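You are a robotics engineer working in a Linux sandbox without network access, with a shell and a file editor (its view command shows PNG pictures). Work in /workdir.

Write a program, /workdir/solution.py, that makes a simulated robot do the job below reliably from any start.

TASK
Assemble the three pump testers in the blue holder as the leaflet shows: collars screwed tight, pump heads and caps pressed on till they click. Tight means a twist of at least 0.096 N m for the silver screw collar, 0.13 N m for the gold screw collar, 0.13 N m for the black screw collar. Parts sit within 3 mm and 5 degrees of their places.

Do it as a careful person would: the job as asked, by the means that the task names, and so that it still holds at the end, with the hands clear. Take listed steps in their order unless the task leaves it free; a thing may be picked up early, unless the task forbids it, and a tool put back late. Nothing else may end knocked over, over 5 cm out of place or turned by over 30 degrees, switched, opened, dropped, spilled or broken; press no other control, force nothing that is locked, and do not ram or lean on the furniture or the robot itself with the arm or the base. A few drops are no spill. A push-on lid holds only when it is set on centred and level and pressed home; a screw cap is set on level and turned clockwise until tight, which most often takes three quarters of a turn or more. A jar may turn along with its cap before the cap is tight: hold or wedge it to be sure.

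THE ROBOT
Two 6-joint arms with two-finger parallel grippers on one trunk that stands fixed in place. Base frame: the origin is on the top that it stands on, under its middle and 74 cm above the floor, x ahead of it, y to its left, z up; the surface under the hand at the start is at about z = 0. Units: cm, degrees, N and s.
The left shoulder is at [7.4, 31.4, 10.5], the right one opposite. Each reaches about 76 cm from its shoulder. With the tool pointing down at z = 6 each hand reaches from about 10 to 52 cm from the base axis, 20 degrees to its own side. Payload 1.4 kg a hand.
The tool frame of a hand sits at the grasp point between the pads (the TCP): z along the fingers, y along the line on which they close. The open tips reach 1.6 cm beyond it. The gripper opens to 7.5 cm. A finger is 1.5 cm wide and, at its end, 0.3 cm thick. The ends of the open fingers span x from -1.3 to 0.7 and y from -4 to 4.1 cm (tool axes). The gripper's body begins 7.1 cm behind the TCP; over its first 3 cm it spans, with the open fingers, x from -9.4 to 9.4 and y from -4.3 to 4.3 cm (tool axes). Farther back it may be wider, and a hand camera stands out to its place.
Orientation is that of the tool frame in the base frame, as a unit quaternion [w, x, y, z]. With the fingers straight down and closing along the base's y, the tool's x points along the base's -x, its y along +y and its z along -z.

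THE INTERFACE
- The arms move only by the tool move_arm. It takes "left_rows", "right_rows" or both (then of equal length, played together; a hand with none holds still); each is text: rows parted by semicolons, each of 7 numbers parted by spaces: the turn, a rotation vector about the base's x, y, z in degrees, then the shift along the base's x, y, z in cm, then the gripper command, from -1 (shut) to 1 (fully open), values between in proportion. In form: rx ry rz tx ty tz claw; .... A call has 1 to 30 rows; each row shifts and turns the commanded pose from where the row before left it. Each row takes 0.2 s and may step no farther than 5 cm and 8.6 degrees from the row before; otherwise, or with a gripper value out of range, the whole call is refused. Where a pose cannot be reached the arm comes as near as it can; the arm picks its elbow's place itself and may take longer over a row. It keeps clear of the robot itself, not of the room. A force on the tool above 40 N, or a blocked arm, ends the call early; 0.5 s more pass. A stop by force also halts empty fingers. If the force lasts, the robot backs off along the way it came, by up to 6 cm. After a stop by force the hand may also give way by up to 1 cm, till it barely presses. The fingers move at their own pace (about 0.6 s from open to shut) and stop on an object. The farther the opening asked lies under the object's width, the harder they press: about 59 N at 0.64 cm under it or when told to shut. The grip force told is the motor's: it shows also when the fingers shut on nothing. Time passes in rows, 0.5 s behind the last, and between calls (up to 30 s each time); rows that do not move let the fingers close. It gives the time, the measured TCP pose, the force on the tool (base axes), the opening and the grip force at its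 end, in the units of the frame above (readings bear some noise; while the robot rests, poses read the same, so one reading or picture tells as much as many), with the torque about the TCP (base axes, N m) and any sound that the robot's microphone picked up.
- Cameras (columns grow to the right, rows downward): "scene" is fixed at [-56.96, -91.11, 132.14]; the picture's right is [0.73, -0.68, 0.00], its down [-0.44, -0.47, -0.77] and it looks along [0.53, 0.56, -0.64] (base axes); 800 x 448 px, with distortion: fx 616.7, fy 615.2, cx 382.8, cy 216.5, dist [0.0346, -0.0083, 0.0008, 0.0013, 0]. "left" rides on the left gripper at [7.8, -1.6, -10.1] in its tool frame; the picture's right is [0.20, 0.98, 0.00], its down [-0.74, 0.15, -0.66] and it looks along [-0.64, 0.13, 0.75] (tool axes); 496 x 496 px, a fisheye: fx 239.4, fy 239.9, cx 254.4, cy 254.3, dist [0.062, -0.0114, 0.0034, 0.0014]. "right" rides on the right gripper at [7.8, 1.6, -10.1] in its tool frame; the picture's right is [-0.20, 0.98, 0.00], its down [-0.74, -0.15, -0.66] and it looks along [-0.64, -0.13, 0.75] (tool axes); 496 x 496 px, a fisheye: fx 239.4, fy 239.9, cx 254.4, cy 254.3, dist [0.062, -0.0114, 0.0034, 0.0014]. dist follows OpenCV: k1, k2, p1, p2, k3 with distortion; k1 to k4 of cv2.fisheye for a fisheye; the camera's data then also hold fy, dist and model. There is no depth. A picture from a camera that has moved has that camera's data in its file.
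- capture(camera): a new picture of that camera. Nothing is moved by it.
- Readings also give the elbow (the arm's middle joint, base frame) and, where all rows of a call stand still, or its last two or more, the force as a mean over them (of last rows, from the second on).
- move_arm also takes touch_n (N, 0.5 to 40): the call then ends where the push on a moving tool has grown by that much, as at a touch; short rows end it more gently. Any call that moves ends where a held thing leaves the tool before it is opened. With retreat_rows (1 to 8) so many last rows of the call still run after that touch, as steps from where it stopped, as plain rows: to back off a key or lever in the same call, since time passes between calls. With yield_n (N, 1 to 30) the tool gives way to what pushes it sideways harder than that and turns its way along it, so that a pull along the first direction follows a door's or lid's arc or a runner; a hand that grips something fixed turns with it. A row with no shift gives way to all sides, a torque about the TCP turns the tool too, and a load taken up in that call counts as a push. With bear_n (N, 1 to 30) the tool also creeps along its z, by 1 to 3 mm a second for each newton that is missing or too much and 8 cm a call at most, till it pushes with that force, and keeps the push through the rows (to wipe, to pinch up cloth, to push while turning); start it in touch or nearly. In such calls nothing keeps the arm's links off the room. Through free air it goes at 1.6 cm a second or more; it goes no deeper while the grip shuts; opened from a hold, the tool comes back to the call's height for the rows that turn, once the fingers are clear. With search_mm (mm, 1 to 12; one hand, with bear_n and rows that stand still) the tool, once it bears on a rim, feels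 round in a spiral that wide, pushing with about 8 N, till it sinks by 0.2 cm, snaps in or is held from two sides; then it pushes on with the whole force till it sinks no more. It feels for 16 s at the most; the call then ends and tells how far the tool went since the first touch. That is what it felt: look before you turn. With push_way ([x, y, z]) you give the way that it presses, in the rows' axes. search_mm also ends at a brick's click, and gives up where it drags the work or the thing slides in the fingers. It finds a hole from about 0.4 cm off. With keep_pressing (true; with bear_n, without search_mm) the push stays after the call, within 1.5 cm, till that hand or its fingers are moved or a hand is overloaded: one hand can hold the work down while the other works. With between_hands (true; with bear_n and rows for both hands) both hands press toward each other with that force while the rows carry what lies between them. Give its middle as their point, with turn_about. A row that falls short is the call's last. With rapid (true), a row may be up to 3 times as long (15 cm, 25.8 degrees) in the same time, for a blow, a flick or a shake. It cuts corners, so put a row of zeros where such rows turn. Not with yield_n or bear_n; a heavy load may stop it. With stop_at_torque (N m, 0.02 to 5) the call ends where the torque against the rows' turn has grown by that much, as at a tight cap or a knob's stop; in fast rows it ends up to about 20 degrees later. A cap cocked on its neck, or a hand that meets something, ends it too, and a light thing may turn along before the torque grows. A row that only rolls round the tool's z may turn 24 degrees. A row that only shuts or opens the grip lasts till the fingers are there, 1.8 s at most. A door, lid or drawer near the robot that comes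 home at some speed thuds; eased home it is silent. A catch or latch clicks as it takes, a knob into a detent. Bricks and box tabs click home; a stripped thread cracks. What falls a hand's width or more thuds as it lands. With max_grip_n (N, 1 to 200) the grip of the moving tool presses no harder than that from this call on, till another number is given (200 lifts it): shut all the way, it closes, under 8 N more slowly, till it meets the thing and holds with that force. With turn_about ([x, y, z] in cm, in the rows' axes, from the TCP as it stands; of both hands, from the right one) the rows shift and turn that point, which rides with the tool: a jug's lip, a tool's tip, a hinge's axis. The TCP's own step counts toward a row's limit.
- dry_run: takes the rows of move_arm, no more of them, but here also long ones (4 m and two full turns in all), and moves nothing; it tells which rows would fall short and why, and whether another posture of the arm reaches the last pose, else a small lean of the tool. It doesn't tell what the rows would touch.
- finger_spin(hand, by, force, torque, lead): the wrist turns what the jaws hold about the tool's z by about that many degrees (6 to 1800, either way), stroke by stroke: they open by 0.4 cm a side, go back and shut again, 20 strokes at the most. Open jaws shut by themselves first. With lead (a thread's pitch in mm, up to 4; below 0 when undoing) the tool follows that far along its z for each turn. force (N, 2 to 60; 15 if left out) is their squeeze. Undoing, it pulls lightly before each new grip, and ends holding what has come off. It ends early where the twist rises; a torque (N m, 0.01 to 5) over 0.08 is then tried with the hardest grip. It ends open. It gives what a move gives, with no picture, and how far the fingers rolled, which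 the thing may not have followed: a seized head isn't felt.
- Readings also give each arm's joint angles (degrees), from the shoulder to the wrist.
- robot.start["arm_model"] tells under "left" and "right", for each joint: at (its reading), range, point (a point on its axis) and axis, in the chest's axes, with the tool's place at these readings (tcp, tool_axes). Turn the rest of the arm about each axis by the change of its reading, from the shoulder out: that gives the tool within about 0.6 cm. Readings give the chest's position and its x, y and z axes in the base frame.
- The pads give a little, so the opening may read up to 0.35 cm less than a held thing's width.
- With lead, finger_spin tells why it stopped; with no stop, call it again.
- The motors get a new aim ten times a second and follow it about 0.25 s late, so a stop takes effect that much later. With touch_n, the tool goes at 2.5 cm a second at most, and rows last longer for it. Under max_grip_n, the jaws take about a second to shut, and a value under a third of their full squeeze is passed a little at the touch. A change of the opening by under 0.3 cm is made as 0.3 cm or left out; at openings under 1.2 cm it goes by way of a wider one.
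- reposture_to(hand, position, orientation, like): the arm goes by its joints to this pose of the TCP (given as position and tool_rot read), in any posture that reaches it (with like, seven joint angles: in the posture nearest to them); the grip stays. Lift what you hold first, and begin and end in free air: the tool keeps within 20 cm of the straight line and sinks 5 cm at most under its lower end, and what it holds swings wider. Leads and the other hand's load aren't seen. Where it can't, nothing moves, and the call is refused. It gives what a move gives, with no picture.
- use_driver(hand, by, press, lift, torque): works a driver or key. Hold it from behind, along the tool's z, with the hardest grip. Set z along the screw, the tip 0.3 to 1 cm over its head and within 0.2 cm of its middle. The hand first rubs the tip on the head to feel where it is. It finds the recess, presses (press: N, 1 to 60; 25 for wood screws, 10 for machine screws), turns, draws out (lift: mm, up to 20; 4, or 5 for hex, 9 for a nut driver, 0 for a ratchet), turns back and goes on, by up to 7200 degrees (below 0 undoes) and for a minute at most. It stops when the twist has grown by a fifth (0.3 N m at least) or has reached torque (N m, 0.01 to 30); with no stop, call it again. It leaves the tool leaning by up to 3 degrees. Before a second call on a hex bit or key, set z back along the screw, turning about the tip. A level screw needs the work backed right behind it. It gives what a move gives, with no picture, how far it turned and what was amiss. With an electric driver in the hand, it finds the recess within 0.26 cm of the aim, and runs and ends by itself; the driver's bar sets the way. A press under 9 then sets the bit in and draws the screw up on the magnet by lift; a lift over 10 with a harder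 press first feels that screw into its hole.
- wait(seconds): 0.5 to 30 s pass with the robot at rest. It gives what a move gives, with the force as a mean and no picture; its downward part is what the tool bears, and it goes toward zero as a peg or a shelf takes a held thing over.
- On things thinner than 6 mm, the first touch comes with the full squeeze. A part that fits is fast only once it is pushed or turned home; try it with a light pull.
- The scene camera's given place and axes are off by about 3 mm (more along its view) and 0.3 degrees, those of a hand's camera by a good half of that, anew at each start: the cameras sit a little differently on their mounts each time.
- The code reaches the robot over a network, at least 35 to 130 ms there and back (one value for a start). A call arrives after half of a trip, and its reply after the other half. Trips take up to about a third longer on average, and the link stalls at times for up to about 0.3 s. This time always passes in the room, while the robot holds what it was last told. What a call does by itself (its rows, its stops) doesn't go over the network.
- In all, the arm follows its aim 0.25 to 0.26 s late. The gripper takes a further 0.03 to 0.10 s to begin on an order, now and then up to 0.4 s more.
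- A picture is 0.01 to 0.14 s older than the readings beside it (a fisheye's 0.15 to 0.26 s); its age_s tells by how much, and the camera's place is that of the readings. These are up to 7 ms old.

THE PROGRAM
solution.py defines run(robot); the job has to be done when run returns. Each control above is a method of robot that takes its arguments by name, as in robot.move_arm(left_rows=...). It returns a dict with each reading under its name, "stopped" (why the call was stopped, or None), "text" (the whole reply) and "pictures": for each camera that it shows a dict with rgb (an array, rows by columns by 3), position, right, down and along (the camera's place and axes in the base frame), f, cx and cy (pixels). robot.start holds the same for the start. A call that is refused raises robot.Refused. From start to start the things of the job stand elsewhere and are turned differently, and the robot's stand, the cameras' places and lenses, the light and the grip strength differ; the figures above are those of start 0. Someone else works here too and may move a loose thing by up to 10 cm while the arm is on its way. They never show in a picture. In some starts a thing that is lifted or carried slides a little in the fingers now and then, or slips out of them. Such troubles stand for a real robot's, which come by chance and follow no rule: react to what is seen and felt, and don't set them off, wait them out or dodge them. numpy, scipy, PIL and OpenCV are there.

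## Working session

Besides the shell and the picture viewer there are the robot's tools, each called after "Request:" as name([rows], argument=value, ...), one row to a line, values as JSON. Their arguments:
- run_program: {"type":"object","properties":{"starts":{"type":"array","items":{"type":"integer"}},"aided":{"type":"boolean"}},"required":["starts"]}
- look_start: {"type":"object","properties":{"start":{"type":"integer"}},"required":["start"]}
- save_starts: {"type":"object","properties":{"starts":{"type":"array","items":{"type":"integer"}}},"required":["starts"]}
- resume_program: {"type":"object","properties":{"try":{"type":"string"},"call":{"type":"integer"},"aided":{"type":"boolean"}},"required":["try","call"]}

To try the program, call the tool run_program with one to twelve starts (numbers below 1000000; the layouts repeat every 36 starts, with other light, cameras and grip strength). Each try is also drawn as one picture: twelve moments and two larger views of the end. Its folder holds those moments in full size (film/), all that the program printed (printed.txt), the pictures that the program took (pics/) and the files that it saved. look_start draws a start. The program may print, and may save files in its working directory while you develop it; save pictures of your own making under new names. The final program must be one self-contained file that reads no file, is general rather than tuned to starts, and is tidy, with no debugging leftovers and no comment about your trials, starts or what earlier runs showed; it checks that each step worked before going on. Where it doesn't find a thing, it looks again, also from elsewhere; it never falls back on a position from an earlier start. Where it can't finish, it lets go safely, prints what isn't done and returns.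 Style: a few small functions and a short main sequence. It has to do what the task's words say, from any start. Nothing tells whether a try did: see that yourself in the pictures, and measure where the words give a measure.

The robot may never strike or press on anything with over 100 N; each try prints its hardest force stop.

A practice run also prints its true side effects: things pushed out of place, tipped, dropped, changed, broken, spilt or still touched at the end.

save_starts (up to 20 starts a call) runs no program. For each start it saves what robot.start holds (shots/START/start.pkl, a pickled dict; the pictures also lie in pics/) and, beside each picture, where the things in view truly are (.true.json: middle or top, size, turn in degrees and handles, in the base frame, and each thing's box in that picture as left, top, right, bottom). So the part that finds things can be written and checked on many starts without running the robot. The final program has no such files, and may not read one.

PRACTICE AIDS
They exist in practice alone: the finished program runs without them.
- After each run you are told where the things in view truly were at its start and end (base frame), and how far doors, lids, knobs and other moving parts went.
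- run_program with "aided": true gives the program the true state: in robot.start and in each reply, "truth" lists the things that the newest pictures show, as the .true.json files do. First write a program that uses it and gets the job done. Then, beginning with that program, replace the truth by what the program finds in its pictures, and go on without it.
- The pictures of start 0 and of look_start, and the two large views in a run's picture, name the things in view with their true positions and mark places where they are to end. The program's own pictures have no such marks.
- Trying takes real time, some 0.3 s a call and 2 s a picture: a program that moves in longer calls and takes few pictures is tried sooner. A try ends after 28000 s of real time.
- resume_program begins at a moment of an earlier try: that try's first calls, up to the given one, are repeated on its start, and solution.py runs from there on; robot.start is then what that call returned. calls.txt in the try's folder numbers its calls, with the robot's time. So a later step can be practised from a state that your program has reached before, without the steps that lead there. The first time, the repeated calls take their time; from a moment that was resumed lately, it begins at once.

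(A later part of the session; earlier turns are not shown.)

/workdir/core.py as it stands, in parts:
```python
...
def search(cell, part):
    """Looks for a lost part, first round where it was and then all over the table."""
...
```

```bash
cd /workdir && cat aid.py | head -60; grep -h "holder" runs/03[3-7]_*/trace.txt | cut -c1-140 | head -40
```

```text
from core import *
NAMES={}
for t in TESTERS:
    NAMES.update({('bottle',t):f'{t.bottle} tester bottle',('pump',t):f'{t.pump} dip tube pump',('collar',t):f'{t.colour} screw collar',('head',t):f'{t.colour} pump head',('cap',t):f'{t.colour} rimmed cap'})
def name(part): return NAMES[part.kind,part.tester]
def true_holder(T): return next(vec(*T[n]['centre'][:2],0)-vec(6.4,t.rack_y,0) for t in TESTERS if (n:=t.pump+' dip tube pump') in T)
def regauge(cell,T):
    h=true_holder(T); d=h[:2]-cell.holder[:2]
    cell.holder[:2]+=d
    for a in cell.arms: a.calibration[22:24]+=d
    for v in cell.views: v.R,v.t=v.arm.camera(v.motors,v.arm.calibration)
def set_part(part,x,capyaw=None):
    c=np.array(x['centre'],float); part.R=turn(2,x['yaw']*DEG); part.p=vec(c[0],c[1],0)
    if part.kind=='pump': part.p[2]=RACK_TOP
    if part.kind=='bottle': part.R=part.R@turn(2,np.pi/2)
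    if part.kind=='cap':
        part.R=turn(2,x['yaw']*DEG if capyaw is None else capyaw)@turn(1,np.pi/2); part.p=vec(c[0],c[1],part.sections()[0][0])-2.5*part.R[:,2]
def fill(cell,T):
    cell.parts=[Part(k,t) for k in KINDS for t in TESTERS]
    for p in cell.parts:
        if name(p) in T: set_part(p,T[name(p)])
    if 'tester leaflet' in T:
        x=T['tester leaflet']; yaw=(x['yaw']+90)*DEG
        cell.leaflet=vec(x['centre'][0]-9.6*np.cos(yaw),x['centre'][1]-9.6*np.sin(yaw),yaw)
    cell.unexplored=[]
[5 7] look find_holder left
[8 10] look find_holder right
[95 140] holder [ 31.87 -21.99   0.  ] off [-0.27 -0.01  0.  ] leaflet [ 44.67 -43.99  -0.01] 28
[5 6] look find_holder left
[8 10] look find_holder right
[95 142] holder [30.27 -2.12 -0.  ] off [1.33 0.12 0.  ] leaflet [ 43.07 -23.62  -0.  ] 28
[5 8] look find_holder left
[8 11] look find_holder right
[95 158] holder [30.86 18.1   0.  ] off [ 0.74 -0.1   0.  ] leaflet [41.66 -2.4  -0.01] 28
[5 6] look find_holder left
[8 9] look find_holder right
[98 150] holder [31.36 18.28 -0.  ] off [ 0.24 -0.28  0.  ] leaflet [43.36 -4.22 -0.  ] 29
[5 8] look find_holder left
[8 11] look find_holder right
[98 145] holder [31.35 17.89  0.  ] off [0.25 0.11 0.  ] leaflet [ 44.15 -11.11   0.04] 29
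[5 8] look find_holder left
[8 11] look find_holder right
[95 154] holder [30.82 17.86 -0.  ] off [0.78 0.14 0.  ] leaflet [38.02 -3.64 -0.07] 28
[5 6] look find_holder left
[8 10] look find_holder right
[98 150] holder [31.96 18.3   0.  ] off [-0.36 -0.3   0.  ] leaflet [43.56 -4.7   0.07] 29
[5 8] look find_holder left
[8 11] look find_holder right
[95 146] holder [31.33 18.21 -0.  ] off [ 0.27 -0.21  0.  ] leaflet [43.73 -4.79  0.02] 28
[5 8] look find_holder left
[8 11] look find_holder right
[95 143] holder [31.68 18.4   0.  ] off [-0.08 -0.4   0.  ] leaflet [44.48 -7.6   0.  ] 28
[5 7] look find_holder left
[8 10] look find_holder right
[99 150] holder [ 31.94 -22.04   0.  ] off [-0.34  0.04  0.  ] leaflet [ 42.34 -47.54   0.  ] 29
[5 7] look find_holder left
[8 10] look find_holder right
[95 151] holder [ 31.09 -12.11   0.  ] off [0.51 0.11 0.  ] leaflet [ 43.89 -33.61   0.04] 28
[5 7] look find_holder left
[8 10] look find_holder right
[95 140] holder [ 31.83 -12.22  -0.  ] off [-0.23  0.22  0.  ] leaflet [ 41.03 -35.22   0.05] 28
[5 6] look find_holder left
[8 10] look find_holder right
[5 7] look find_holder left
[8 10] look find_holder right
```

```bash
cd /workdir && grep -B14 -A3 "do not hold" runs/037_start75/trace.txt | cut -c1-230; grep -B12 -A3 "do not hold" runs/037_start62/trace.txt | cut -c1-230 | head -20; grep -h -A12 "PICK .* collar" runs/037*/trace.txt | grep "grip pick" | awk '{print $7,$8}' | sort | uniq -c
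```

```text
[676 864]    push release f 0 at [31.35 26.89 10.02] miss [-0.09 -0.08 -0.03] rot [ 0.32  0.24 -0.53] F [ 1.4 -1.2  1. ] w 2.26 
[677 865]    grip release (3.46,) w 3.47 f 0.1
[678 867]    line lift [31.35 26.87 14.01] f 0 miss [-0.12  0.12  0.04] rot [1.1  0.25 0.16] F [ 0.   0.3 -0.2] w 3.47 
[680 868] look shows left
[680 868]   as_seen shows shift [ 0.11 -0.08  0.24] edges 93 
[680 868]   fit shows serum collar score 0.56 paint 0.51 moved [ 0.07 -0.02 -0.18] rot [0. 0. 0.] T-B [-0.07 -0.11 -0.07] (along -0.13 across -0.01) tilt 0/0
[680 868] DONE serum collar hops 3 time 193 T-B [-0.02  0.    0.  ] tilt 0/0
[680 868] PICK foundation collar left at [15.   10.13  0.9 ] grasp 0 pitch 15 spin 195 score 0.99  T-B [-0.16  0.1   0.  ] tilt 0/0
[682 874]    travel left [15.22 10.19  6.42] miss [-0.42  0.06 -0.65] q [-61.61  -9.19 125.    68.09 105.91 103.9 ]
[684 874] look approach left
[684 874]   fit locate foundation collar score 0.54 paint 0.86 moved [-0.48 -0.11  0.  ] rot [0. 0. 0.] T-B [0.33 0.21 0.  ] (along 0.37 across -0.12) tilt 0/0
[685 877]    settle approach [14.74 10.09  6.42] miss [ 0.06  0.1  -0.08] rot [ 0.49 -0.48 -0.1 ] lines 1 bias [-0.12  0.24  0.23 -0.66 -0.31 -0.01]
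[687 882]    settle approach [14.74 10.09  2.42] miss [0.08 0.06 0.07] rot [ 0.07  0.12 -0.04] lines 2 bias [ 0.03  0.29 -0.01 -0.43 -0.24  0.06]
[688 884]    grip pick (0, 55) w 3.01 f 50.8
[688 884] Trying again: the fingers do not hold the foundation collar.
[689 885]    push release f 0 at [14.69 10.04  2.35] miss [-0. -0.  0.] rot [0. 0. 0.] F [ 0.4  0.3 -0.3] w 3.01 
[690 886]    grip release (4.21,) w 4.19 f 0.0
[691 888]    line lift [14.65 10.02  6.85] f 0 miss [-0.03 -0.12  0.32] rot [-0.21  0.09 -0.06] F [-0.9  2.2 -1.6] w 4.19 
[508 814]    line lift [31.05 18.53 14.68] f 0 miss [-0.2   0.15 -0.31] rot [0.45 0.44 0.21] F [-0.1  0.3 -0.6] w 5.65 
[510 815] look shows left
[510 815]   as_seen shows shift [ 0.21 -0.05  0.05] edges 66 
[510 815]   fit shows foundation collar score 0.55 paint 0.50 moved [0.16 0.12 0.01] rot [0. 0. 0.] T-B [-0.02 -0.29 -0.06] (along -0.25 across -0.14) tilt 0/0
[510 815] DONE foundation collar hops 0 time 181 T-B [0. 0. 0.] tilt 0/0
[511 815] PICK cleanser collar left at [ 17.   -18.08   0.9 ] grasp 0 pitch 15 spin 225 score 0.99  T-B [-0.03  0.15  0.  ] tilt 0/0
[513 821]    travel left [ 17.16 -17.92   6.42] miss [-0.28 -0.08 -0.93] q [-77.12  50.2   41.57  74.06 104.11  53.41]
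[515 822] look approach left
[515 822]   fit locate cleanser collar score 0.60 paint 0.27 moved [-0.15 -0.05  0.  ] rot [0. 0. 0.] T-B [0.12 0.2  0.  ] (along 0.23 across -0.05) tilt 0/0
[516 825]    settle approach [ 17.01 -17.97   6.42] miss [-0.15 -0.08  0.21] rot [-0.24 -0.23  0.19] lines 1 bias [-0.25 -0.25 -0.01 -0.12 -0.23 -0.42]
[517 828]    settle approach [ 17.01 -17.97   2.42] miss [-0.05 -0.04  0.06] rot [ 0.07 -0.05 -0.36] lines 1 bias [-0.3  -0.13 -0.28  0.1  -0.24 -0.28]
[518 830]    grip pick (0, 55) w 3.3 f 54.1
[518 830] Trying again: the fingers do not hold the cleanser collar.
[519 830]    push release f 0 at [ 17.24 -17.88   2.35] miss [-0.11 -0.01  0.02] rot [ 0.01 -0.   -0.23] F [ 1.3 -5.6  1.2] w 3.3 
[520 832]    grip release (4.5,) w 4.5 f 0.2
[521 834]    line lift [ 17.17 -17.88   6.85] f 0 miss [ 0.01  0.31 -0.38] rot [0.81 0.07 0.15] F [-1.3  4.4 -2.9] w 4.5 
[522 834] PICK cleanser collar left at [ 16.85 -18.13   0.9 ] grasp 0 pitch 15 spin 338 score 0.99  T-B [0.22 0.2  0.  ] tilt 0/0
[524 840]    travel left [ 16.63 -18.04   6.42] miss [0.09 0.02 0.19] q [-78.18  51.88  41.01  74.03  79.49 -57.19]
[526 841] look approach left
[526 841]   fit locate cleanser collar score 0.61 paint 0.84 moved [0.47 0.03 0.  ] rot [0. 0. 0.] T-B [-0.25  0.17  0.  ] (along 0.30 across 0.06) tilt 0/0
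      1 w 2.23
      2 w 2.24
      1 w 2.26
      1 w 2.27
      2 w 2.3
      1 w 2.31
      2 w 2.32
      1 w 2.52
      1 w 2.54
      2 w 2.55
      2 w 2.56
      2 w 2.58
      1 w 2.59
      2 w 2.6
      1 w 2.78
      2 w 2.8
      1 w 2.83
      1 w 2.85
      1 w 2.88
      2 w 2.89
      1 w 2.91
      1 w 2.92
      1 w 2.93
      1 w 3.01
      1 w 3.13
      2 w 3.3
```

```bash
cd /workdir && cat > seg.py <<'EOF'
import sys,re
run,name=sys.argv[1],sys.argv[2]
pat=sys.argv[3] if len(sys.argv)>3 else 'PICK|HOLD|GAUGE|PECK|COAX|INSERTED|DONE|SLID|Trying|lean|fit |PRESS|grip pick|lower touch'
on=False
for l in open(f'runs/{run}/trace.txt'):
    if 'PICK' in l: on=f'PICK {name}' in l
    if on and re.search(pat,l): print(re.sub(r' +',' ',l.replace(name,'')).rstrip()[:170])
EOF
python3 seg.py 037_start59 "serum cap" | head -90
```

```text
[1028 1666] PICK right at [27. 8.56 1.45] grasp 0 pitch 55 spin 0 score 0.91 T-B [-0.05 0. -0.05] tilt 90/90
[1032 1673] fit locate score 0.47 paint 0.61 moved [-0.25 0.12 0. ] rot [-0. 0. 3.13] T-B [ 0.2 -0.12 -0.05] (along 0.21 across 0.11) tilt 90/90
[1036 1684] grip pick (0, 15) w 2.85 f 15.1
[1038 1685] fit measure_hold score 0.60 paint 0.64 moved [0.06 0.04 0. ] rot [0. 0. 0.] T-B [ 0.14 -0.22 0.06] (along 0.15 across 0.22) tilt 90/90
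[1038 1685] HOLD held [ 2.92 -0.05 3.04] T-B [ 0.17 -0.22 0.05] (along 0.18 across 0.22) tilt 90/90
[1047 1700] lean [-1.25 0.25]
[1052 1710] lower touch_down -> 4.55 at [-0.32 0.28 4.55] F [-0.7 -0.4 1.7] TRUE [-1.09 1.41 4.5 ] tilt 11
[1054 1712] GAUGE e 0.25 TRUE [-0.7 0.16 4.9 ] tilt 9
[1058 1721] PECK gate 4.30 -> 0.03 False at [-0.09 0.02] TRUE [-0.86 0.07 4.5 ] tilt 10
[1062 1729] PECK gate 4.30 -> 0.02 False at [-0.64 0.02] TRUE [-1.4 0.08 4.5 ] tilt 10
[1069 1740] PECK gate 4.30 -> 0.03 False at [0.3 0.08] TRUE [-0.51 0.12 4.5 ] tilt 10
[1073 1748] PECK gate 4.30 -> 0.03 False at [-0.32 0.51] TRUE [-1.21 0.53 4.5 ] tilt 10
[1077 1755] PECK gate 4.30 -> 0.03 False at [-0.58 -0.36] TRUE [-1.33 -0.3 4.5 ] tilt 10
[1081 1763] PECK gate 4.30 -> 0.06 False at [0.04 0.5 ] TRUE [-0.8 0.48 4.5 ] tilt 10
[1087 1772] PECK gate 4.30 -> 0.06 False at [ 0.09 -0.33] TRUE [-0.7 -0.33 4.5 ] tilt 10
[1091 1780] PECK gate 4.30 -> 0.02 False at [-0.88 0.6 ] TRUE [-1.62 0.6 4.5 ] tilt 10
[1095 1788] PECK gate 4.30 -> 0.01 False at [-0.97 -0.31] TRUE [-1.78 -0.29 4.5 ] tilt 10
[1100 1798] PECK gate 4.30 -> 0.05 False at [0.51 0.71] TRUE [-0.28 0.71 4.5 ] tilt 10
[1108 1812] PECK gate 4.30 -> -1.07 True at [ 0.7 -0.36] TRUE [-0.12 -0.27 3.4 ] tilt 9
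[1114 1822] PECK gate 1.45 -> 0.11 False at [-0.05 0.09] TRUE [-0.83 0.13 1.7 ] tilt 10
[1119 1832] PECK gate 1.45 -> 0.10 False at [-0.12 0.04] TRUE [-0.87 0.05 1.7 ] tilt 9
[1126 1843] PECK gate 1.45 -> 0.10 False at [-0.03 0.07] TRUE [-0.73 0.1 1.7 ] tilt 10
[1130 1850] PECK gate 1.45 -> 0.12 False at [-0.05 0.15] TRUE [-0.83 0.13 1.7 ] tilt 9
[1134 1858] PECK gate 1.45 -> 0.14 False at [-0.18 -0.12] TRUE [-0.9 -0.05 1.8 ] tilt 9
[1139 1868] PECK gate 1.45 -> 0.09 False at [0.03 0.2 ] TRUE [-0.79 0.21 1.7 ] tilt 9
[1145 1877] PECK gate 1.45 -> 0.11 False at [ 0.01 -0.08] TRUE [-0.72 -0.12 1.7 ] tilt 10
[1150 1887] PECK gate 1.45 -> 0.08 False at [-0.18 0.18] TRUE [-0.92 0.17 1.7 ] tilt 8
[1154 1894] PECK gate 1.45 -> 0.13 False at [-0.31 -0.2 ] TRUE [-1.07 -0.19 1.7 ] tilt 8
[1159 1904] PECK gate 1.45 -> 0.06 False at [0.17 0.3 ] TRUE [-0.53 0.35 1.7 ] tilt 8
[1165 1913] PECK gate 1.45 -> 0.07 False at [ 0.2 -0.03] TRUE [-0.59 -0.06 1.7 ] tilt 8
[1170 1924] PECK gate 1.45 -> 0.12 False at [-0.31 0.01] TRUE [-1.05 0.09 1.7 ] tilt 7
[1176 1935] PECK gate 1.45 -> -0.00 False at [0.35 0.01] TRUE [-0.46 -0.02 1.6 ] tilt 7
[1180 1943] PECK gate 1.45 -> 0.06 False at [-0.1 0.53] TRUE [-0.77 0.55 1.7 ] tilt 7
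[1186 1952] PECK gate 1.45 -> 0.09 False at [-0.15 -0.15] TRUE [-0.85 -0.16 1.7 ] tilt 7
[1190 1960] PECK gate 1.45 -> 0.07 False at [-0.19 0.47] TRUE [-0.9 0.49 1.7 ] tilt 6
[1195 1970] PECK gate 1.45 -> 0.08 False at [-0.16 -0.15] TRUE [-0.94 -0.13 1.7 ] tilt 6
[1200 1980] PECK gate 1.45 -> 0.03 False at [0.21 0.63] TRUE [-0.54 0.57 1.6 ] tilt 6
[1207 1992] PECK gate 1.45 -> 0.01 False at [ 0.14 -0.41] TRUE [-0.61 -0.38 1.6 ] tilt 6
[1212 2002] PECK gate 1.45 -> 0.01 False at [-0.4 0.19] TRUE [-1.01 0.21 1.6 ] tilt 5
[1217 2012] PECK gate 1.45 -> 0.08 False at [-0.58 -0.19] TRUE [-1.2 -0.24 1.7 ] tilt 5
[1223 2024] PECK gate 1.45 -> -0.06 False at [0.44 0.24] TRUE [-0.25 0.22 1.5 ] tilt 5
[1228 2033] COAX gate 1.45 -> 0.02 False at [0.44 0.23] TRUE [-0.25 0.23 1.5 ] tilt 5
[1235 2044] PECK gate 1.45 -> -0.08 False at [ 0.45 -0.04] TRUE [-0.27 -0.09 1.5 ] tilt 4
[1240 2053] COAX gate 1.45 -> -0.01 False at [ 0.46 -0.07] TRUE [-0.27 -0.09 1.5 ] tilt 4
[1241 2054] INSERTED False right e 0.25 at [ 0.34 -0.31 2.34] hops 33 TRUE [-0.16 -0.37 2.2 ] tilt 4
[1250 2064] lean [-1.24 -0.16]
[1254 2073] lower touch_down -> 4.51 at [-0.41 0.38 4.51] F [-0.4 1.3 4.1] TRUE [-0.89 1.5 4.4 ] tilt 5
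[1256 2076] GAUGE e 0.21 TRUE [-0.65 0.25 4.9 ] tilt 4
[1260 2084] PECK gate 4.30 -> 0.02 False at [-0.13 0.18] TRUE [-0.83 0.13 4.4 ] tilt 4
[1265 2095] PECK gate 4.30 -> -0.03 False at [-0.65 0.23] TRUE [-1.44 0.15 4.4 ] tilt 3
[1267 2096] SLID feel_in T-B [-0.07 -0.03 0.02] (along 0.07 across -0.02) tilt 3/1
[1267 2096] INSERTED False right e 0.21 at [-1.43 0.28 4.48] hops 35 TRUE [-1.44 0.15 4.4 ] tilt 3
[1268 2098] Trying again: the does not go in.
[1282 2123] PICK right at [ 26.82 -43.7 1.45] grasp 0 pitch 50 spin 7 score 0.77 T-B [-0.17 1.46 0.05] tilt 90/90
[1286 2126] fit locate score 0.52 paint 0.67 moved [-0.14 1.17 0. ] rot [ 0. -0. 0.7] T-B [-0.03 0.29 0.05] (along 0.00 across -0.29) tilt 90/90
[1289 2134] grip pick (0, 15) w 2.77 f 15.7
[1291 2135] fit measure_hold score 0.63 paint 0.60 moved [0.06 0.01 0. ] rot [0. 0. 0.] T-B [-0.11 0.49 -0.04] (along -0.04 across -0.50) tilt 90/90
[1291 2135] HOLD held [ 2.74 -0. 3.28] T-B [-0.07 0.5 -0.05] (along -0.01 across -0.50) tilt 90/90
[1302 2154] lean [ 0.35 -0.61]
[1306 2163] lower touch_down -> 4.60 at [-0.5 -0.39 4.6 ] F [-0.3 -1.2 2.1] TRUE [-0.5 0.75 4.4 ] tilt 6
[1308 2166] GAUGE e 0.30 TRUE [-0.27 0.16 5.1 ] tilt 3
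[1313 2176] PECK gate 4.30 -> -1.08 True at [-0.04 0.05] TRUE [-0.2 0.03 3.3 ] tilt 4
[1319 2186] PECK gate 1.45 -> -0.01 False at [-0.28 -0.07] TRUE [-0.34 -0.14 1.5 ] tilt 4
[1324 2196] PECK gate 1.45 -> -0.03 False at [-0.49 -0.1 ] TRUE [-0.54 -0.09 1.5 ] tilt 4
[1331 2206] PECK gate 1.45 -> -0.41 False at [0.16 0. ] TRUE [-0. -0.01 1.1 ] tilt 4
[1332 2209] COAX gate 1.45 -> 1.21 True at [0.65 0.14] TRUE [0.44 0.08 0.3 ] tilt 2
[1335 2212] INSERTED True right e 0.30 at [ 0.06 -0.12 0.44] hops 3 TRUE [-0. -0.01 0.2 ] tilt 4
[1335 2212] PRESS strength [18.]
[1341 2220] Trying again: the does not click.
[1344 2226] PICK right at [31.53 -3.44 10.45] grasp 0 pitch 15 spin 38 score 1.00 T-B [0.11 0.1 0.15] tilt 0/0
[1348 2230] fit locate score 0.39 paint 0.40 moved [0.07 0.04 0. ] rot [0. 0. 0.] T-B [0.05 0.06 0.15] (along -0.07 across 0.02) tilt 0/0
[1352 2241] grip pick (0, 15) w 2.81 f 15.1
[1352 2241] PRESS strength [39.]
[1361 2252] DONE hops 0 time 26 T-B [0.11 0.1 0. ] tilt 0/0
```

```bash
cd /workdir && P='PICK|HOLD|GAUGE|PECK|COAX|INSERTED|SLID|Trying|lean|lower touch'; python3 seg.py 037_start75 "foundation cap" "$P"; python3 seg.py 037_start88 "serum cap" "$P";  python3 seg.py 037_start88 "serum head" "$P"; python3 seg.py 037_start84 "cleanser pump" "$P"; python3 seg.py 037_start59 "cleanser pump" "$P"
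```

```text
[1187 1675] PICK left at [27.25 58.63 1.6 ] grasp 0 pitch 90 spin 0 score 0.59 RELAY [18.08 42.38 1.6 ] T-B [ 0.29 -0.2 0. ] tilt 90/90
[1196 1701] HOLD held [3.55 0.11 0.97] T-B [0.59 0.17 0.01] (along -0.43 across -0.45) tilt 90/90
[1208 1718] PICK left at [18.13 42.44 1.6 ] grasp 0 pitch 55 spin 0 score 0.94 T-B [0.42 0.39 0. ] tilt 90/90
[1217 1730] HOLD held [2.93 0.17 3.12] T-B [-0.02 0.48 0.01] (along -0.25 across -0.41) tilt 90/90
[1227 1746] lean [0.96 0.38]
[1233 1758] lower touch_down -> 3.85 at [-0.38 0.48 3.85] F [-2. -0.9 2.2] TRUE [ 0.97 -1.16 4.3 ] tilt 4
[1235 1760] GAUGE e -0.45 TRUE [ 0.87 -0.53 4.8 ] tilt 1
[1239 1769] PECK gate 4.30 -> -0.93 True at [-0.02 0.05] TRUE [ 0.73 -0.2 3.4 ] tilt 1
[1244 1776] PECK gate 1.45 -> -0.03 False at [-0.18 0.11] TRUE [ 0.61 -0.01 1.4 ] tilt 2
[1249 1786] PECK gate 1.45 -> -0.05 False at [-0.65 0.02] TRUE [ 0.21 -0.06 1.4 ] tilt 2
[1257 1799] PECK gate 1.45 -> -0.05 False at [-0.13 -0.03] TRUE [ 0.72 -0.11 1.4 ] tilt 2
[1261 1806] PECK gate 1.45 -> -0.04 False at [-0.3 0.23] TRUE [0.5 0.07 1.4 ] tilt 2
[1266 1816] PECK gate 1.45 -> -0.04 False at [-0.29 -0.16] TRUE [ 0.45 -0.34 1.4 ] tilt 2
[1271 1826] PECK gate 1.45 -> 0.00 False at [0.02 0.24] TRUE [0.69 0.1 1.4 ] tilt 2
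[1278 1836] PECK gate 1.45 -> -0.05 False at [-0.18 -0.13] TRUE [ 0.65 -0.3 1.4 ] tilt 2
[1282 1843] PECK gate 1.45 -> -0.05 False at [-0.49 0.2 ] TRUE [0.28 0.14 1.4 ] tilt 1
[1286 1851] PECK gate 1.45 -> -0.08 False at [-0.53 -0.09] TRUE [ 0.24 -0.26 1.4 ] tilt 2
[1292 1862] PECK gate 1.45 -> -0.00 False at [0.22 0.28] TRUE [0.89 0.12 1.4 ] tilt 2
[1299 1873] PECK gate 1.45 -> 0.03 False at [ 0.08 -0.16] TRUE [ 0.84 -0.29 1.4 ] tilt 2
[1306 1886] PECK gate 1.45 -> -1.00 True at [-0.58 0.07] TRUE [ 0.11 -0.08 0.4 ] tilt 1
[1310 1891] INSERTED True left e -0.45 at [-1.18 0.16 -0.3 ] hops 11 TRUE [ 0. -0. 0.1] tilt 2
[1038 1663] PICK left at [19. 19.38 1.45] grasp 0 pitch -55 spin 180 score 0.55 T-B [-0.11 -0.05 -0.05] tilt 90/90
[1048 1678] HOLD held [-2.95 0.07 2.98] T-B [-0.16 -0.03 0.02] (along 0.16 across 0.01) tilt 90/90
[1058 1692] lean [0.77 3.11]
[1064 1704] lower touch_down -> 4.24 at [0.29 0.3 4.24] F [ 0.1 -1.4 3.3] TRUE [-0.09 -0.49 4.3 ] tilt 3
[1066 1707] GAUGE e -0.06 TRUE [-0.41 0.21 5.1 ] tilt 1
[1069 1713] PECK gate 4.30 -> 0.01 False at [0.05 0.15] TRUE [-0.37 0.49 4.3 ] tilt 2
[1073 1721] PECK gate 4.30 -> -0.02 False at [-0.28 0.11] TRUE [-0.79 0.53 4.3 ] tilt 2
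[1080 1732] PECK gate 4.30 -> -0.87 True at [0.48 0.06] TRUE [-0.1 0.45 3.4 ] tilt 1
[1086 1742] PECK gate 1.45 -> 0.02 False at [0.19 0.01] TRUE [-0.31 0.4 1.5 ] tilt 2
[1090 1750] PECK gate 1.45 -> 0.01 False at [-0.11 -0.03] TRUE [-0.67 0.37 1.4 ] tilt 2
[1097 1761] PECK gate 1.45 -> 0.02 False at [0.37 0.12] TRUE [-0.09 0.44 1.5 ] tilt 2
[1102 1771] PECK gate 1.45 -> -0.02 False at [0.01 0.16] TRUE [-0.43 0.55 1.4 ] tilt 2
[1106 1779] PECK gate 1.45 -> -0.04 False at [-0.02 -0.21] TRUE [-0.49 0.13 1.4 ] tilt 2
[1110 1787] PECK gate 1.45 -> 0.02 False at [0.28 0.33] TRUE [-0.13 0.66 1.5 ] tilt 2
[1116 1796] PECK gate 1.45 -> -0.06 False at [ 0.26 -0.22] TRUE [-0.21 0.09 1.4 ] tilt 2
[1120 1803] PECK gate 1.45 -> 0.05 False at [-0.33 0.23] TRUE [-0.71 0.59 1.5 ] tilt 2
[1124 1811] PECK gate 1.45 -> -0.00 False at [-0.25 -0.13] TRUE [-0.69 0.23 1.4 ] tilt 2
[1128 1818] PECK gate 1.45 -> 0.02 False at [0.49 0.37] TRUE [0.01 0.64 1.5 ] tilt 2
[1136 1831] PECK gate 1.45 -> -1.20 True at [ 0.38 -0.24] TRUE [-0.07 0.07 0.2 ] tilt 1
[1139 1834] INSERTED True left e -0.06 at [0.37 0.31 0.1 ] hops 12 TRUE [0.01 0.13 0.2 ] tilt 2
[807 1284] PICK left at [21.5 44.13 0.8 ] grasp 0 pitch 15 spin 0 score 0.99 T-B [-0.01 0.1 0. ] tilt 0/0
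[818 1306] HOLD held [ 0.1 -0.11 1.87] T-B [-0.43 0.12 -0.16] (along 0.43 across 0.12) tilt 0/0
[826 1318] lean [-1.63 0.68]
[831 1329] lower touch_down -> 0.70 at [-0.08 0.1 0.7 ] F [0.2 0.2 4.6] TRUE [-0.03 0.85 0.5 ] tilt 1
[833 1332] GAUGE e -0.10 TRUE [-0.05 0.39 1. ] tilt 0
[835 1336] PECK gate 0.80 -> 0.33 False at [-0.13 0.13] TRUE [-0.24 0.33 0.8 ] tilt 1
[840 1345] COAX gate 0.80 -> -0.38 False at [-0.19 0.08] TRUE [-0.24 0.33 0.8 ] tilt 1
[840 1345] INSERTED False left e -0.10 at [-0.42 0.19 1. ] hops 1 TRUE [-0.24 0.33 0.8 ] tilt 1
[847 1354] lean [-0.52 -0.6 ]
[852 1364] lower touch_down -> 1.00 at [-0.26 0.01 1. ] F [-1.3 1.6 3.4] TRUE [-0.07 0.57 0.8 ] tilt 2
[854 1366] GAUGE e 0.20 TRUE [0.13 0.27 1.4 ] tilt 0
[858 1374] PECK gate 0.80 -> -0.65 True at [-0.11 -0.04] TRUE [ 0.1 -0.04 0.1 ] tilt 1
[859 1376] INSERTED True left e 0.20 at [-0.21 -0.2 0.32] hops 1 TRUE [-0.03 -0.1 0.1 ] tilt 1
[360 554] PICK left at [38.25 18.88 7.25] grasp 0 pitch 55 spin 0 score 0.65 T-B [ 0. -0. 0.05] tilt 0/0
[364 558] fit locate score 0.41 paint 0.59 moved [ 0.34 -0.09 0. ] rot [0. 0. 0.] T-B [-0.34 0.09 0.05] (along 0.34 across 0.09) tilt 0/0
[369 568] fit measure_hold score 0.23 paint 0.57 moved [ 0.37 -0.19 0. ] rot [0. 0. 0.] T-B [-0.71 0.28 0.05] (along 0.71 across 0.28) tilt 2/0
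[369 568] HOLD held [ 1.24 -0.19 1.62] T-B [-0.33 0.28 0.04] (along 0.33 across 0.28) tilt 2/0
[374 576] still carry T-B [-0.09 0.13 0.11] (along 0.16 across 0.01) tilt 1/1
[388 600] PECK gate 9.60 -> -2.66 True at [-0.1 -0.01] TRUE [ 0.06 -0.1 6.95] tilt 1
[390 601] still feel_in T-B [-0.19 0.1 0.01] (along 0.20 across -0.09) tilt 1/1
[396 613] PECK gate 2.00 -> 0.85 False at [-0.04 0.1 ] TRUE [0.1 0.19 2.85] tilt 1
[403 626] PECK gate 2.00 -> -0.53 False at [-0.2 -0.12] TRUE [-0.06 0.07 1.45] tilt 1
[405 627] still feel_in T-B [ 0.07 0.26 -0.02] (along 0.17 across 0.21) tilt 1/1
[409 636] PECK gate 2.00 -> 0.81 False at [ 0.14 -0.11] TRUE [0.22 0.03 2.75] tilt 2
[415 648] PECK gate 2.00 -> -0.12 False at [-0.25 0.09] TRUE [-0.2 0.09 1.85] tilt 2
[419 655] PECK gate 2.00 -> 0.30 False at [-0.3 -0.23] TRUE [-0.24 -0.19 2.35] tilt 2
[424 665] PECK gate 2.00 -> 0.17 False at [0.07 0.06] TRUE [0.1 0.19 2.15] tilt 2
[426 666] still feel_in T-B [ 0.07 0.14 -0.02] (along 0.06 across 0.14) tilt 2/1
[436 686] PECK gate 2.00 -> -1.33 True at [-0.03 -0.26] TRUE [ 0. -0. 0.65] tilt 2
[438 687] still feel_in T-B [ 0.17 0.21 -0.02] (along 0.06 across 0.26) tilt 2/1
[440 690] INSERTED True left e 0.00 at [-0.03 -0.23 0.25] hops 6 TRUE [ 0. -0. 0.25] tilt 2
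[445 696] fit shows score 0.31 paint 0.04 moved [0.04 0.04 0.03] rot [0. 0. 0.] T-B [-0.05 -0.04 -0.08] (along -0.01 across -0.06) tilt 0/0
[451 707] fit shows score 0.45 paint 0.51 moved [0. 0.04 0.15] rot [0. 0. 0.] T-B [ 0. -0.02 -0.16] (along 0.00 across -0.03) tilt 0/0
[451 707] DONE hops 6 time 153 T-B [-0. -0. -0.05] tilt 0/0
[353 544] PICK left at [37.9 19.07 7.25] grasp 0 pitch 50 spin 0 score 0.72 T-B [ 0.04 -0.01 0.05] tilt 0/0
[357 549] fit locate score 0.36 paint 0.58 moved [0.46 0.38 0. ] rot [0. 0. 0.] T-B [-0.41 -0.39 0.05] (along 0.41 across -0.39) tilt 0/0
[364 563] fit measure_hold score 0.34 paint 0.57 moved [ 0.38 0.23 -0. ] rot [0. 0. 0.] T-B [-0.79 -0.5 0.05] (along 0.79 across -0.50) tilt 1/0
[364 563] HOLD held [1.17 0.23 1.61] T-B [-0.33 -0.5 0.01] (along 0.33 across -0.50) tilt 1/0
[369 571] still carry T-B [-0.72 0.39 -0. ] (along 0.75 across -0.32) tilt 0/1
[381 593] PECK gate 9.60 -> -3.26 True at [0.01 0.14] TRUE [ 0.75 -0.31 6.35] tilt 1
[383 594] still feel_in T-B [-0.8 0.28 0.01] (along 0.71 across -0.46) tilt 1/0
[390 607] PECK gate 2.00 -> -0.01 False at [-0.37 0.14] TRUE [ 0.07 -0.08 2.05] tilt 1
[395 617] PECK gate 2.00 -> 0.02 False at [-0.35 0.13] TRUE [ 0.13 -0.16 2.05] tilt 1
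[397 618] still feel_in T-B [-0.56 0.22 0.03] (along 0.52 across -0.31) tilt 1/1
[400 624] PECK gate 2.00 -> 0.81 False at [0.17 0.03] TRUE [ 0.69 -0.24 2.75] tilt 1
[404 632] PECK gate 2.00 -> 0.80 False at [-0.34 0.12] TRUE [ 0.19 -0.26 2.85] tilt 1
[408 640] PECK gate 2.00 -> 0.60 False at [-0.17 -0.15] TRUE [ 0.37 -0.49 2.55] tilt 1
[411 645] PECK gate 2.00 -> 0.70 False at [0.15 0.16] TRUE [ 0.63 -0.17 2.65] tilt 1
[413 646] still feel_in T-B [-0.57 0.21 -0.06] (along 0.52 across -0.32) tilt 1/1
[417 654] PECK gate 2.00 -> 0.80 False at [ 0.18 -0.14] TRUE [ 0.67 -0.38 2.75] tilt 1
[424 668] PECK gate 2.00 -> -1.41 True at [-0.37 0.37] TRUE [ 0.15 -0.03 0.65] tilt 1
[426 669] still feel_in T-B [-0.62 0.16 0.05] (along 0.51 across -0.39) tilt 1/0
[427 671] INSERTED True left e 0.00 at [-0.44 0.26 0.36] hops 7 TRUE [ 0.01 -0.01 0.35] tilt 1
[432 676] fit shows score 0.38 paint 0.08 moved [ 0.15 0.15 -0.05] rot [0. 0. 0.] T-B [-0.16 -0.15 -0. ] (along -0.02 across -0.22) tilt 0/0
[432 676] DONE hops 7 time 132 T-B [-0.01 -0. -0.05] tilt 0/0
```

```bash
cd /workdir && cat > s12.py <<'EOF'
import re,glob,sys,collections
import numpy as np
np.set_printoptions(precision=2,suppress=True,linewidth=200)
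R=collections.defaultdict(list); E=collections.defaultdict(list)
for f in sorted(sum([glob.glob(f'runs/{r}_*/trace.txt') for r in sys.argv[1:]],[])):
    first=True
    for l in open(f):
        if 'GAUGE' in l or 'PICK' in l: last=None
        if m:=re.search(r'PECK \w+ (\w+) gate ([\d.]+) -> (-?[\d.]+) (\w+) at \[ *(\S+) +(\S+) *\] TRUE \[ *(\S+) +(\S+) +(\S+) *\] tilt (\d+)',l):
            g=float(m[2]); key=(m[1],'hi' if g>2.65 else 'lo'); at=np.array([float(m[5]),float(m[6])]); T=np.array([float(m[7]),float(m[8])])
            R[key].append((m[4]=='True',np.hypot(*T),float(m[3]),int(m[10]),float(m[9])-g))
            if key!=last: E[key].append(np.r_[at-T,at,m[4]=='True'])
            last=key
for k,v in R.items():
    v=np.array(v); f=v[v[:,0]==0]; print(k,len(v),'fails',len(f))
    bins=[0,.1,.15,.2,.25,.3,.4,.5,.6,.8,2]
    print('   fail n  ',np.histogram(f[:,1],bins)[0]); print('   pass n  ',np.histogram(v[v[:,0]==1,1],bins)[0])
    print('   fail true depth by radius',np.array([f[(f[:,1]>=a)&(f[:,1]<b),4].mean() if ((f[:,1]>=a)&(f[:,1]<b)).any() else np.nan for a,b in zip(bins,bins[1:])]))
    print('   fail bel depth by radius',np.array([f[(f[:,1]>=a)&(f[:,1]<b),2].mean() if ((f[:,1]>=a)&(f[:,1]<b)).any() else np.nan for a,b in zip(bins,bins[1:])]))
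    e=np.array(E[k]); print('   seat offset median',np.median(e[:,:2],0),'sd',e[:,:2].std(0),'abs pct50,80,95',np.percentile(np.abs(e[:,:2]),[50,80,95],axis=0).T.ravel(),'| first at: mean',e[:,2:4].mean(0),'sd',e[:,2:4].std(0),'pass',e[:,4].mean().round(2))
EOF
python3 s12.py 033 035 037
```

```text
('bottle', 'lo') 205 fails 134
   fail n   [ 3  7  5 14  7 27 19 24 16 12]
   pass n   [25 36  2  4  0  3  1  0  0  0]
   fail true depth by radius [-0.1  -0.06 -0.08  0.    0.01  0.03  0.05  0.01  0.02  0.04]
   fail bel depth by radius [-0.19 -0.08 -0.2  -0.06  0.06 -0.01 -0.02 -0.09 -0.07 -0.06]
   seat offset median [-0.04  0.04] sd [0.16 0.11] abs pct50,80,95 [0.09 0.17 0.42 0.08 0.16 0.23] | first at: mean [-0.05  0.03] sd [0.09 0.1 ] pass 0.72
('pump', 'hi') 69 fails 0
   fail n   [0 0 0 0 0 0 0 0 0 0]
   pass n   [10 11  8 16  4 11  5  2  1  1]
   fail true depth by radius [nan nan nan nan nan nan nan nan nan nan]
   fail bel depth by radius [nan nan nan nan nan nan nan nan nan nan]
   seat offset median [-0.02  0.12] sd [0.18 0.12] abs pct50,80,95 [0.1  0.2  0.38 0.12 0.23 0.34] | first at: mean [-0.01  0.02] sd [0.08 0.08] pass 1.0
('pump', 'lo') 90 fails 22
   fail n   [ 2  3  0 10  0  3  0  0  4  0]
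   pass n   [26 33  3  5  0  0  0  0  0  0]
   fail true depth by radius [-0.8   0.15   nan  0.23   nan  0.38   nan   nan  0.67   nan]
   fail bel depth by radius [-0.73  0.23   nan  0.29   nan  0.38   nan   nan  0.73   nan]
   seat offset median [0.   0.02] sd [0.34 0.09] abs pct50,80,95 [0.11 0.17 0.27 0.06 0.1  0.19] | first at: mean [-0.02  0.05] sd [0.11 0.07] pass 0.91
('collar', 'hi') 68 fails 1
   fail n   [0 0 0 0 0 1 0 0 0 0]
   pass n   [ 8 24  5 12  4 11  1  2  0  0]
   fail true depth by radius [nan nan nan nan nan 0.2 nan nan nan nan]
   fail bel depth by radius [ nan  nan  nan  nan  nan 0.28  nan  nan  nan  nan]
   seat offset median [-0.02  0.04] sd [0.13 0.14] abs pct50,80,95 [0.09 0.18 0.25 0.1  0.18 0.23] | first at: mean [-0.  0.] sd [0.07 0.08] pass 0.99
('collar', 'lo') 241 fails 176
   fail n   [ 2 13  8 19 12 43 33 30 11  5]
   pass n   [27 31  4  3  0  0  0  0  0  0]
   fail true depth by radius [-0.3  -0.02  0.   -0.04  0.08  0.07  0.08  0.08  0.11  0.16]
   fail bel depth by radius [-0.3   0.04  0.05  0.01  0.13  0.12  0.13  0.13  0.15  0.19]
   seat offset median [0.01 0.04] sd [0.14 0.13] abs pct50,80,95 [0.1  0.17 0.25 0.11 0.17 0.26] | first at: mean [-0.04 -0.01] sd [0.07 0.1 ] pass 0.52
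('head', 'lo') 104 fails 40
   fail n   [ 0  0  0  7  3  9 12  4  5  0]
   pass n   [41 18  1  4  0  0  0  0  0  0]
   fail true depth by radius [ nan  nan  nan 0.03 0.   0.01 0.01 0.   0.    nan]
   fail bel depth by radius [  nan   nan   nan  0.08 -0.01  0.05  0.08  0.16  0.01   nan]
   seat offset median [-0.01 -0.02] sd [0.11 0.11] abs pct50,80,95 [0.07 0.14 0.2  0.07 0.14 0.21] | first at: mean [-0.05 -0.01] sd [0.07 0.08] pass 0.77
('cap', 'hi') 89 fails 27
   fail n   [ 1  1  0  0  0  0  0  1  5 19]
   pass n   [ 9 14  5  8  6  6  9  2  3  0]
   fail true depth by radius [-0.2   0.7    nan   nan   nan   nan   nan  0.2   0.08  0.08]
   fail bel depth by radius [-0.19  0.73   nan   nan   nan   nan   nan  0.03  0.02  0.01]
   seat offset median [-0.1   0.02] sd [0.33 0.14] abs pct50,80,95 [0.16 0.36 0.74 0.07 0.17 0.31] | first at: mean [-0.01  0.03] sd [0.07 0.07] pass 0.89
('cap', 'lo') 309 fails 257
   fail n   [ 4 12  6 17 12 32 35 31 53 55]
   pass n   [15 27  2  5  2  1  0  0  0  0]
   fail true depth by radius [ 0.   -0.08 -0.09  0.04  0.03  0.06  0.08  0.1   0.07  0.15]
   fail bel depth by radius [ 0.01 -0.08 -0.1   0.05 -0.01  0.05  0.08  0.1   0.08  0.15]
   seat offset median [-0.06  0.03] sd [0.32 0.14] abs pct50,80,95 [0.12 0.36 0.78 0.07 0.13 0.3 ] | first at: mean [-0.06  0.  ] sd [0.12 0.09] pass 0.47
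```

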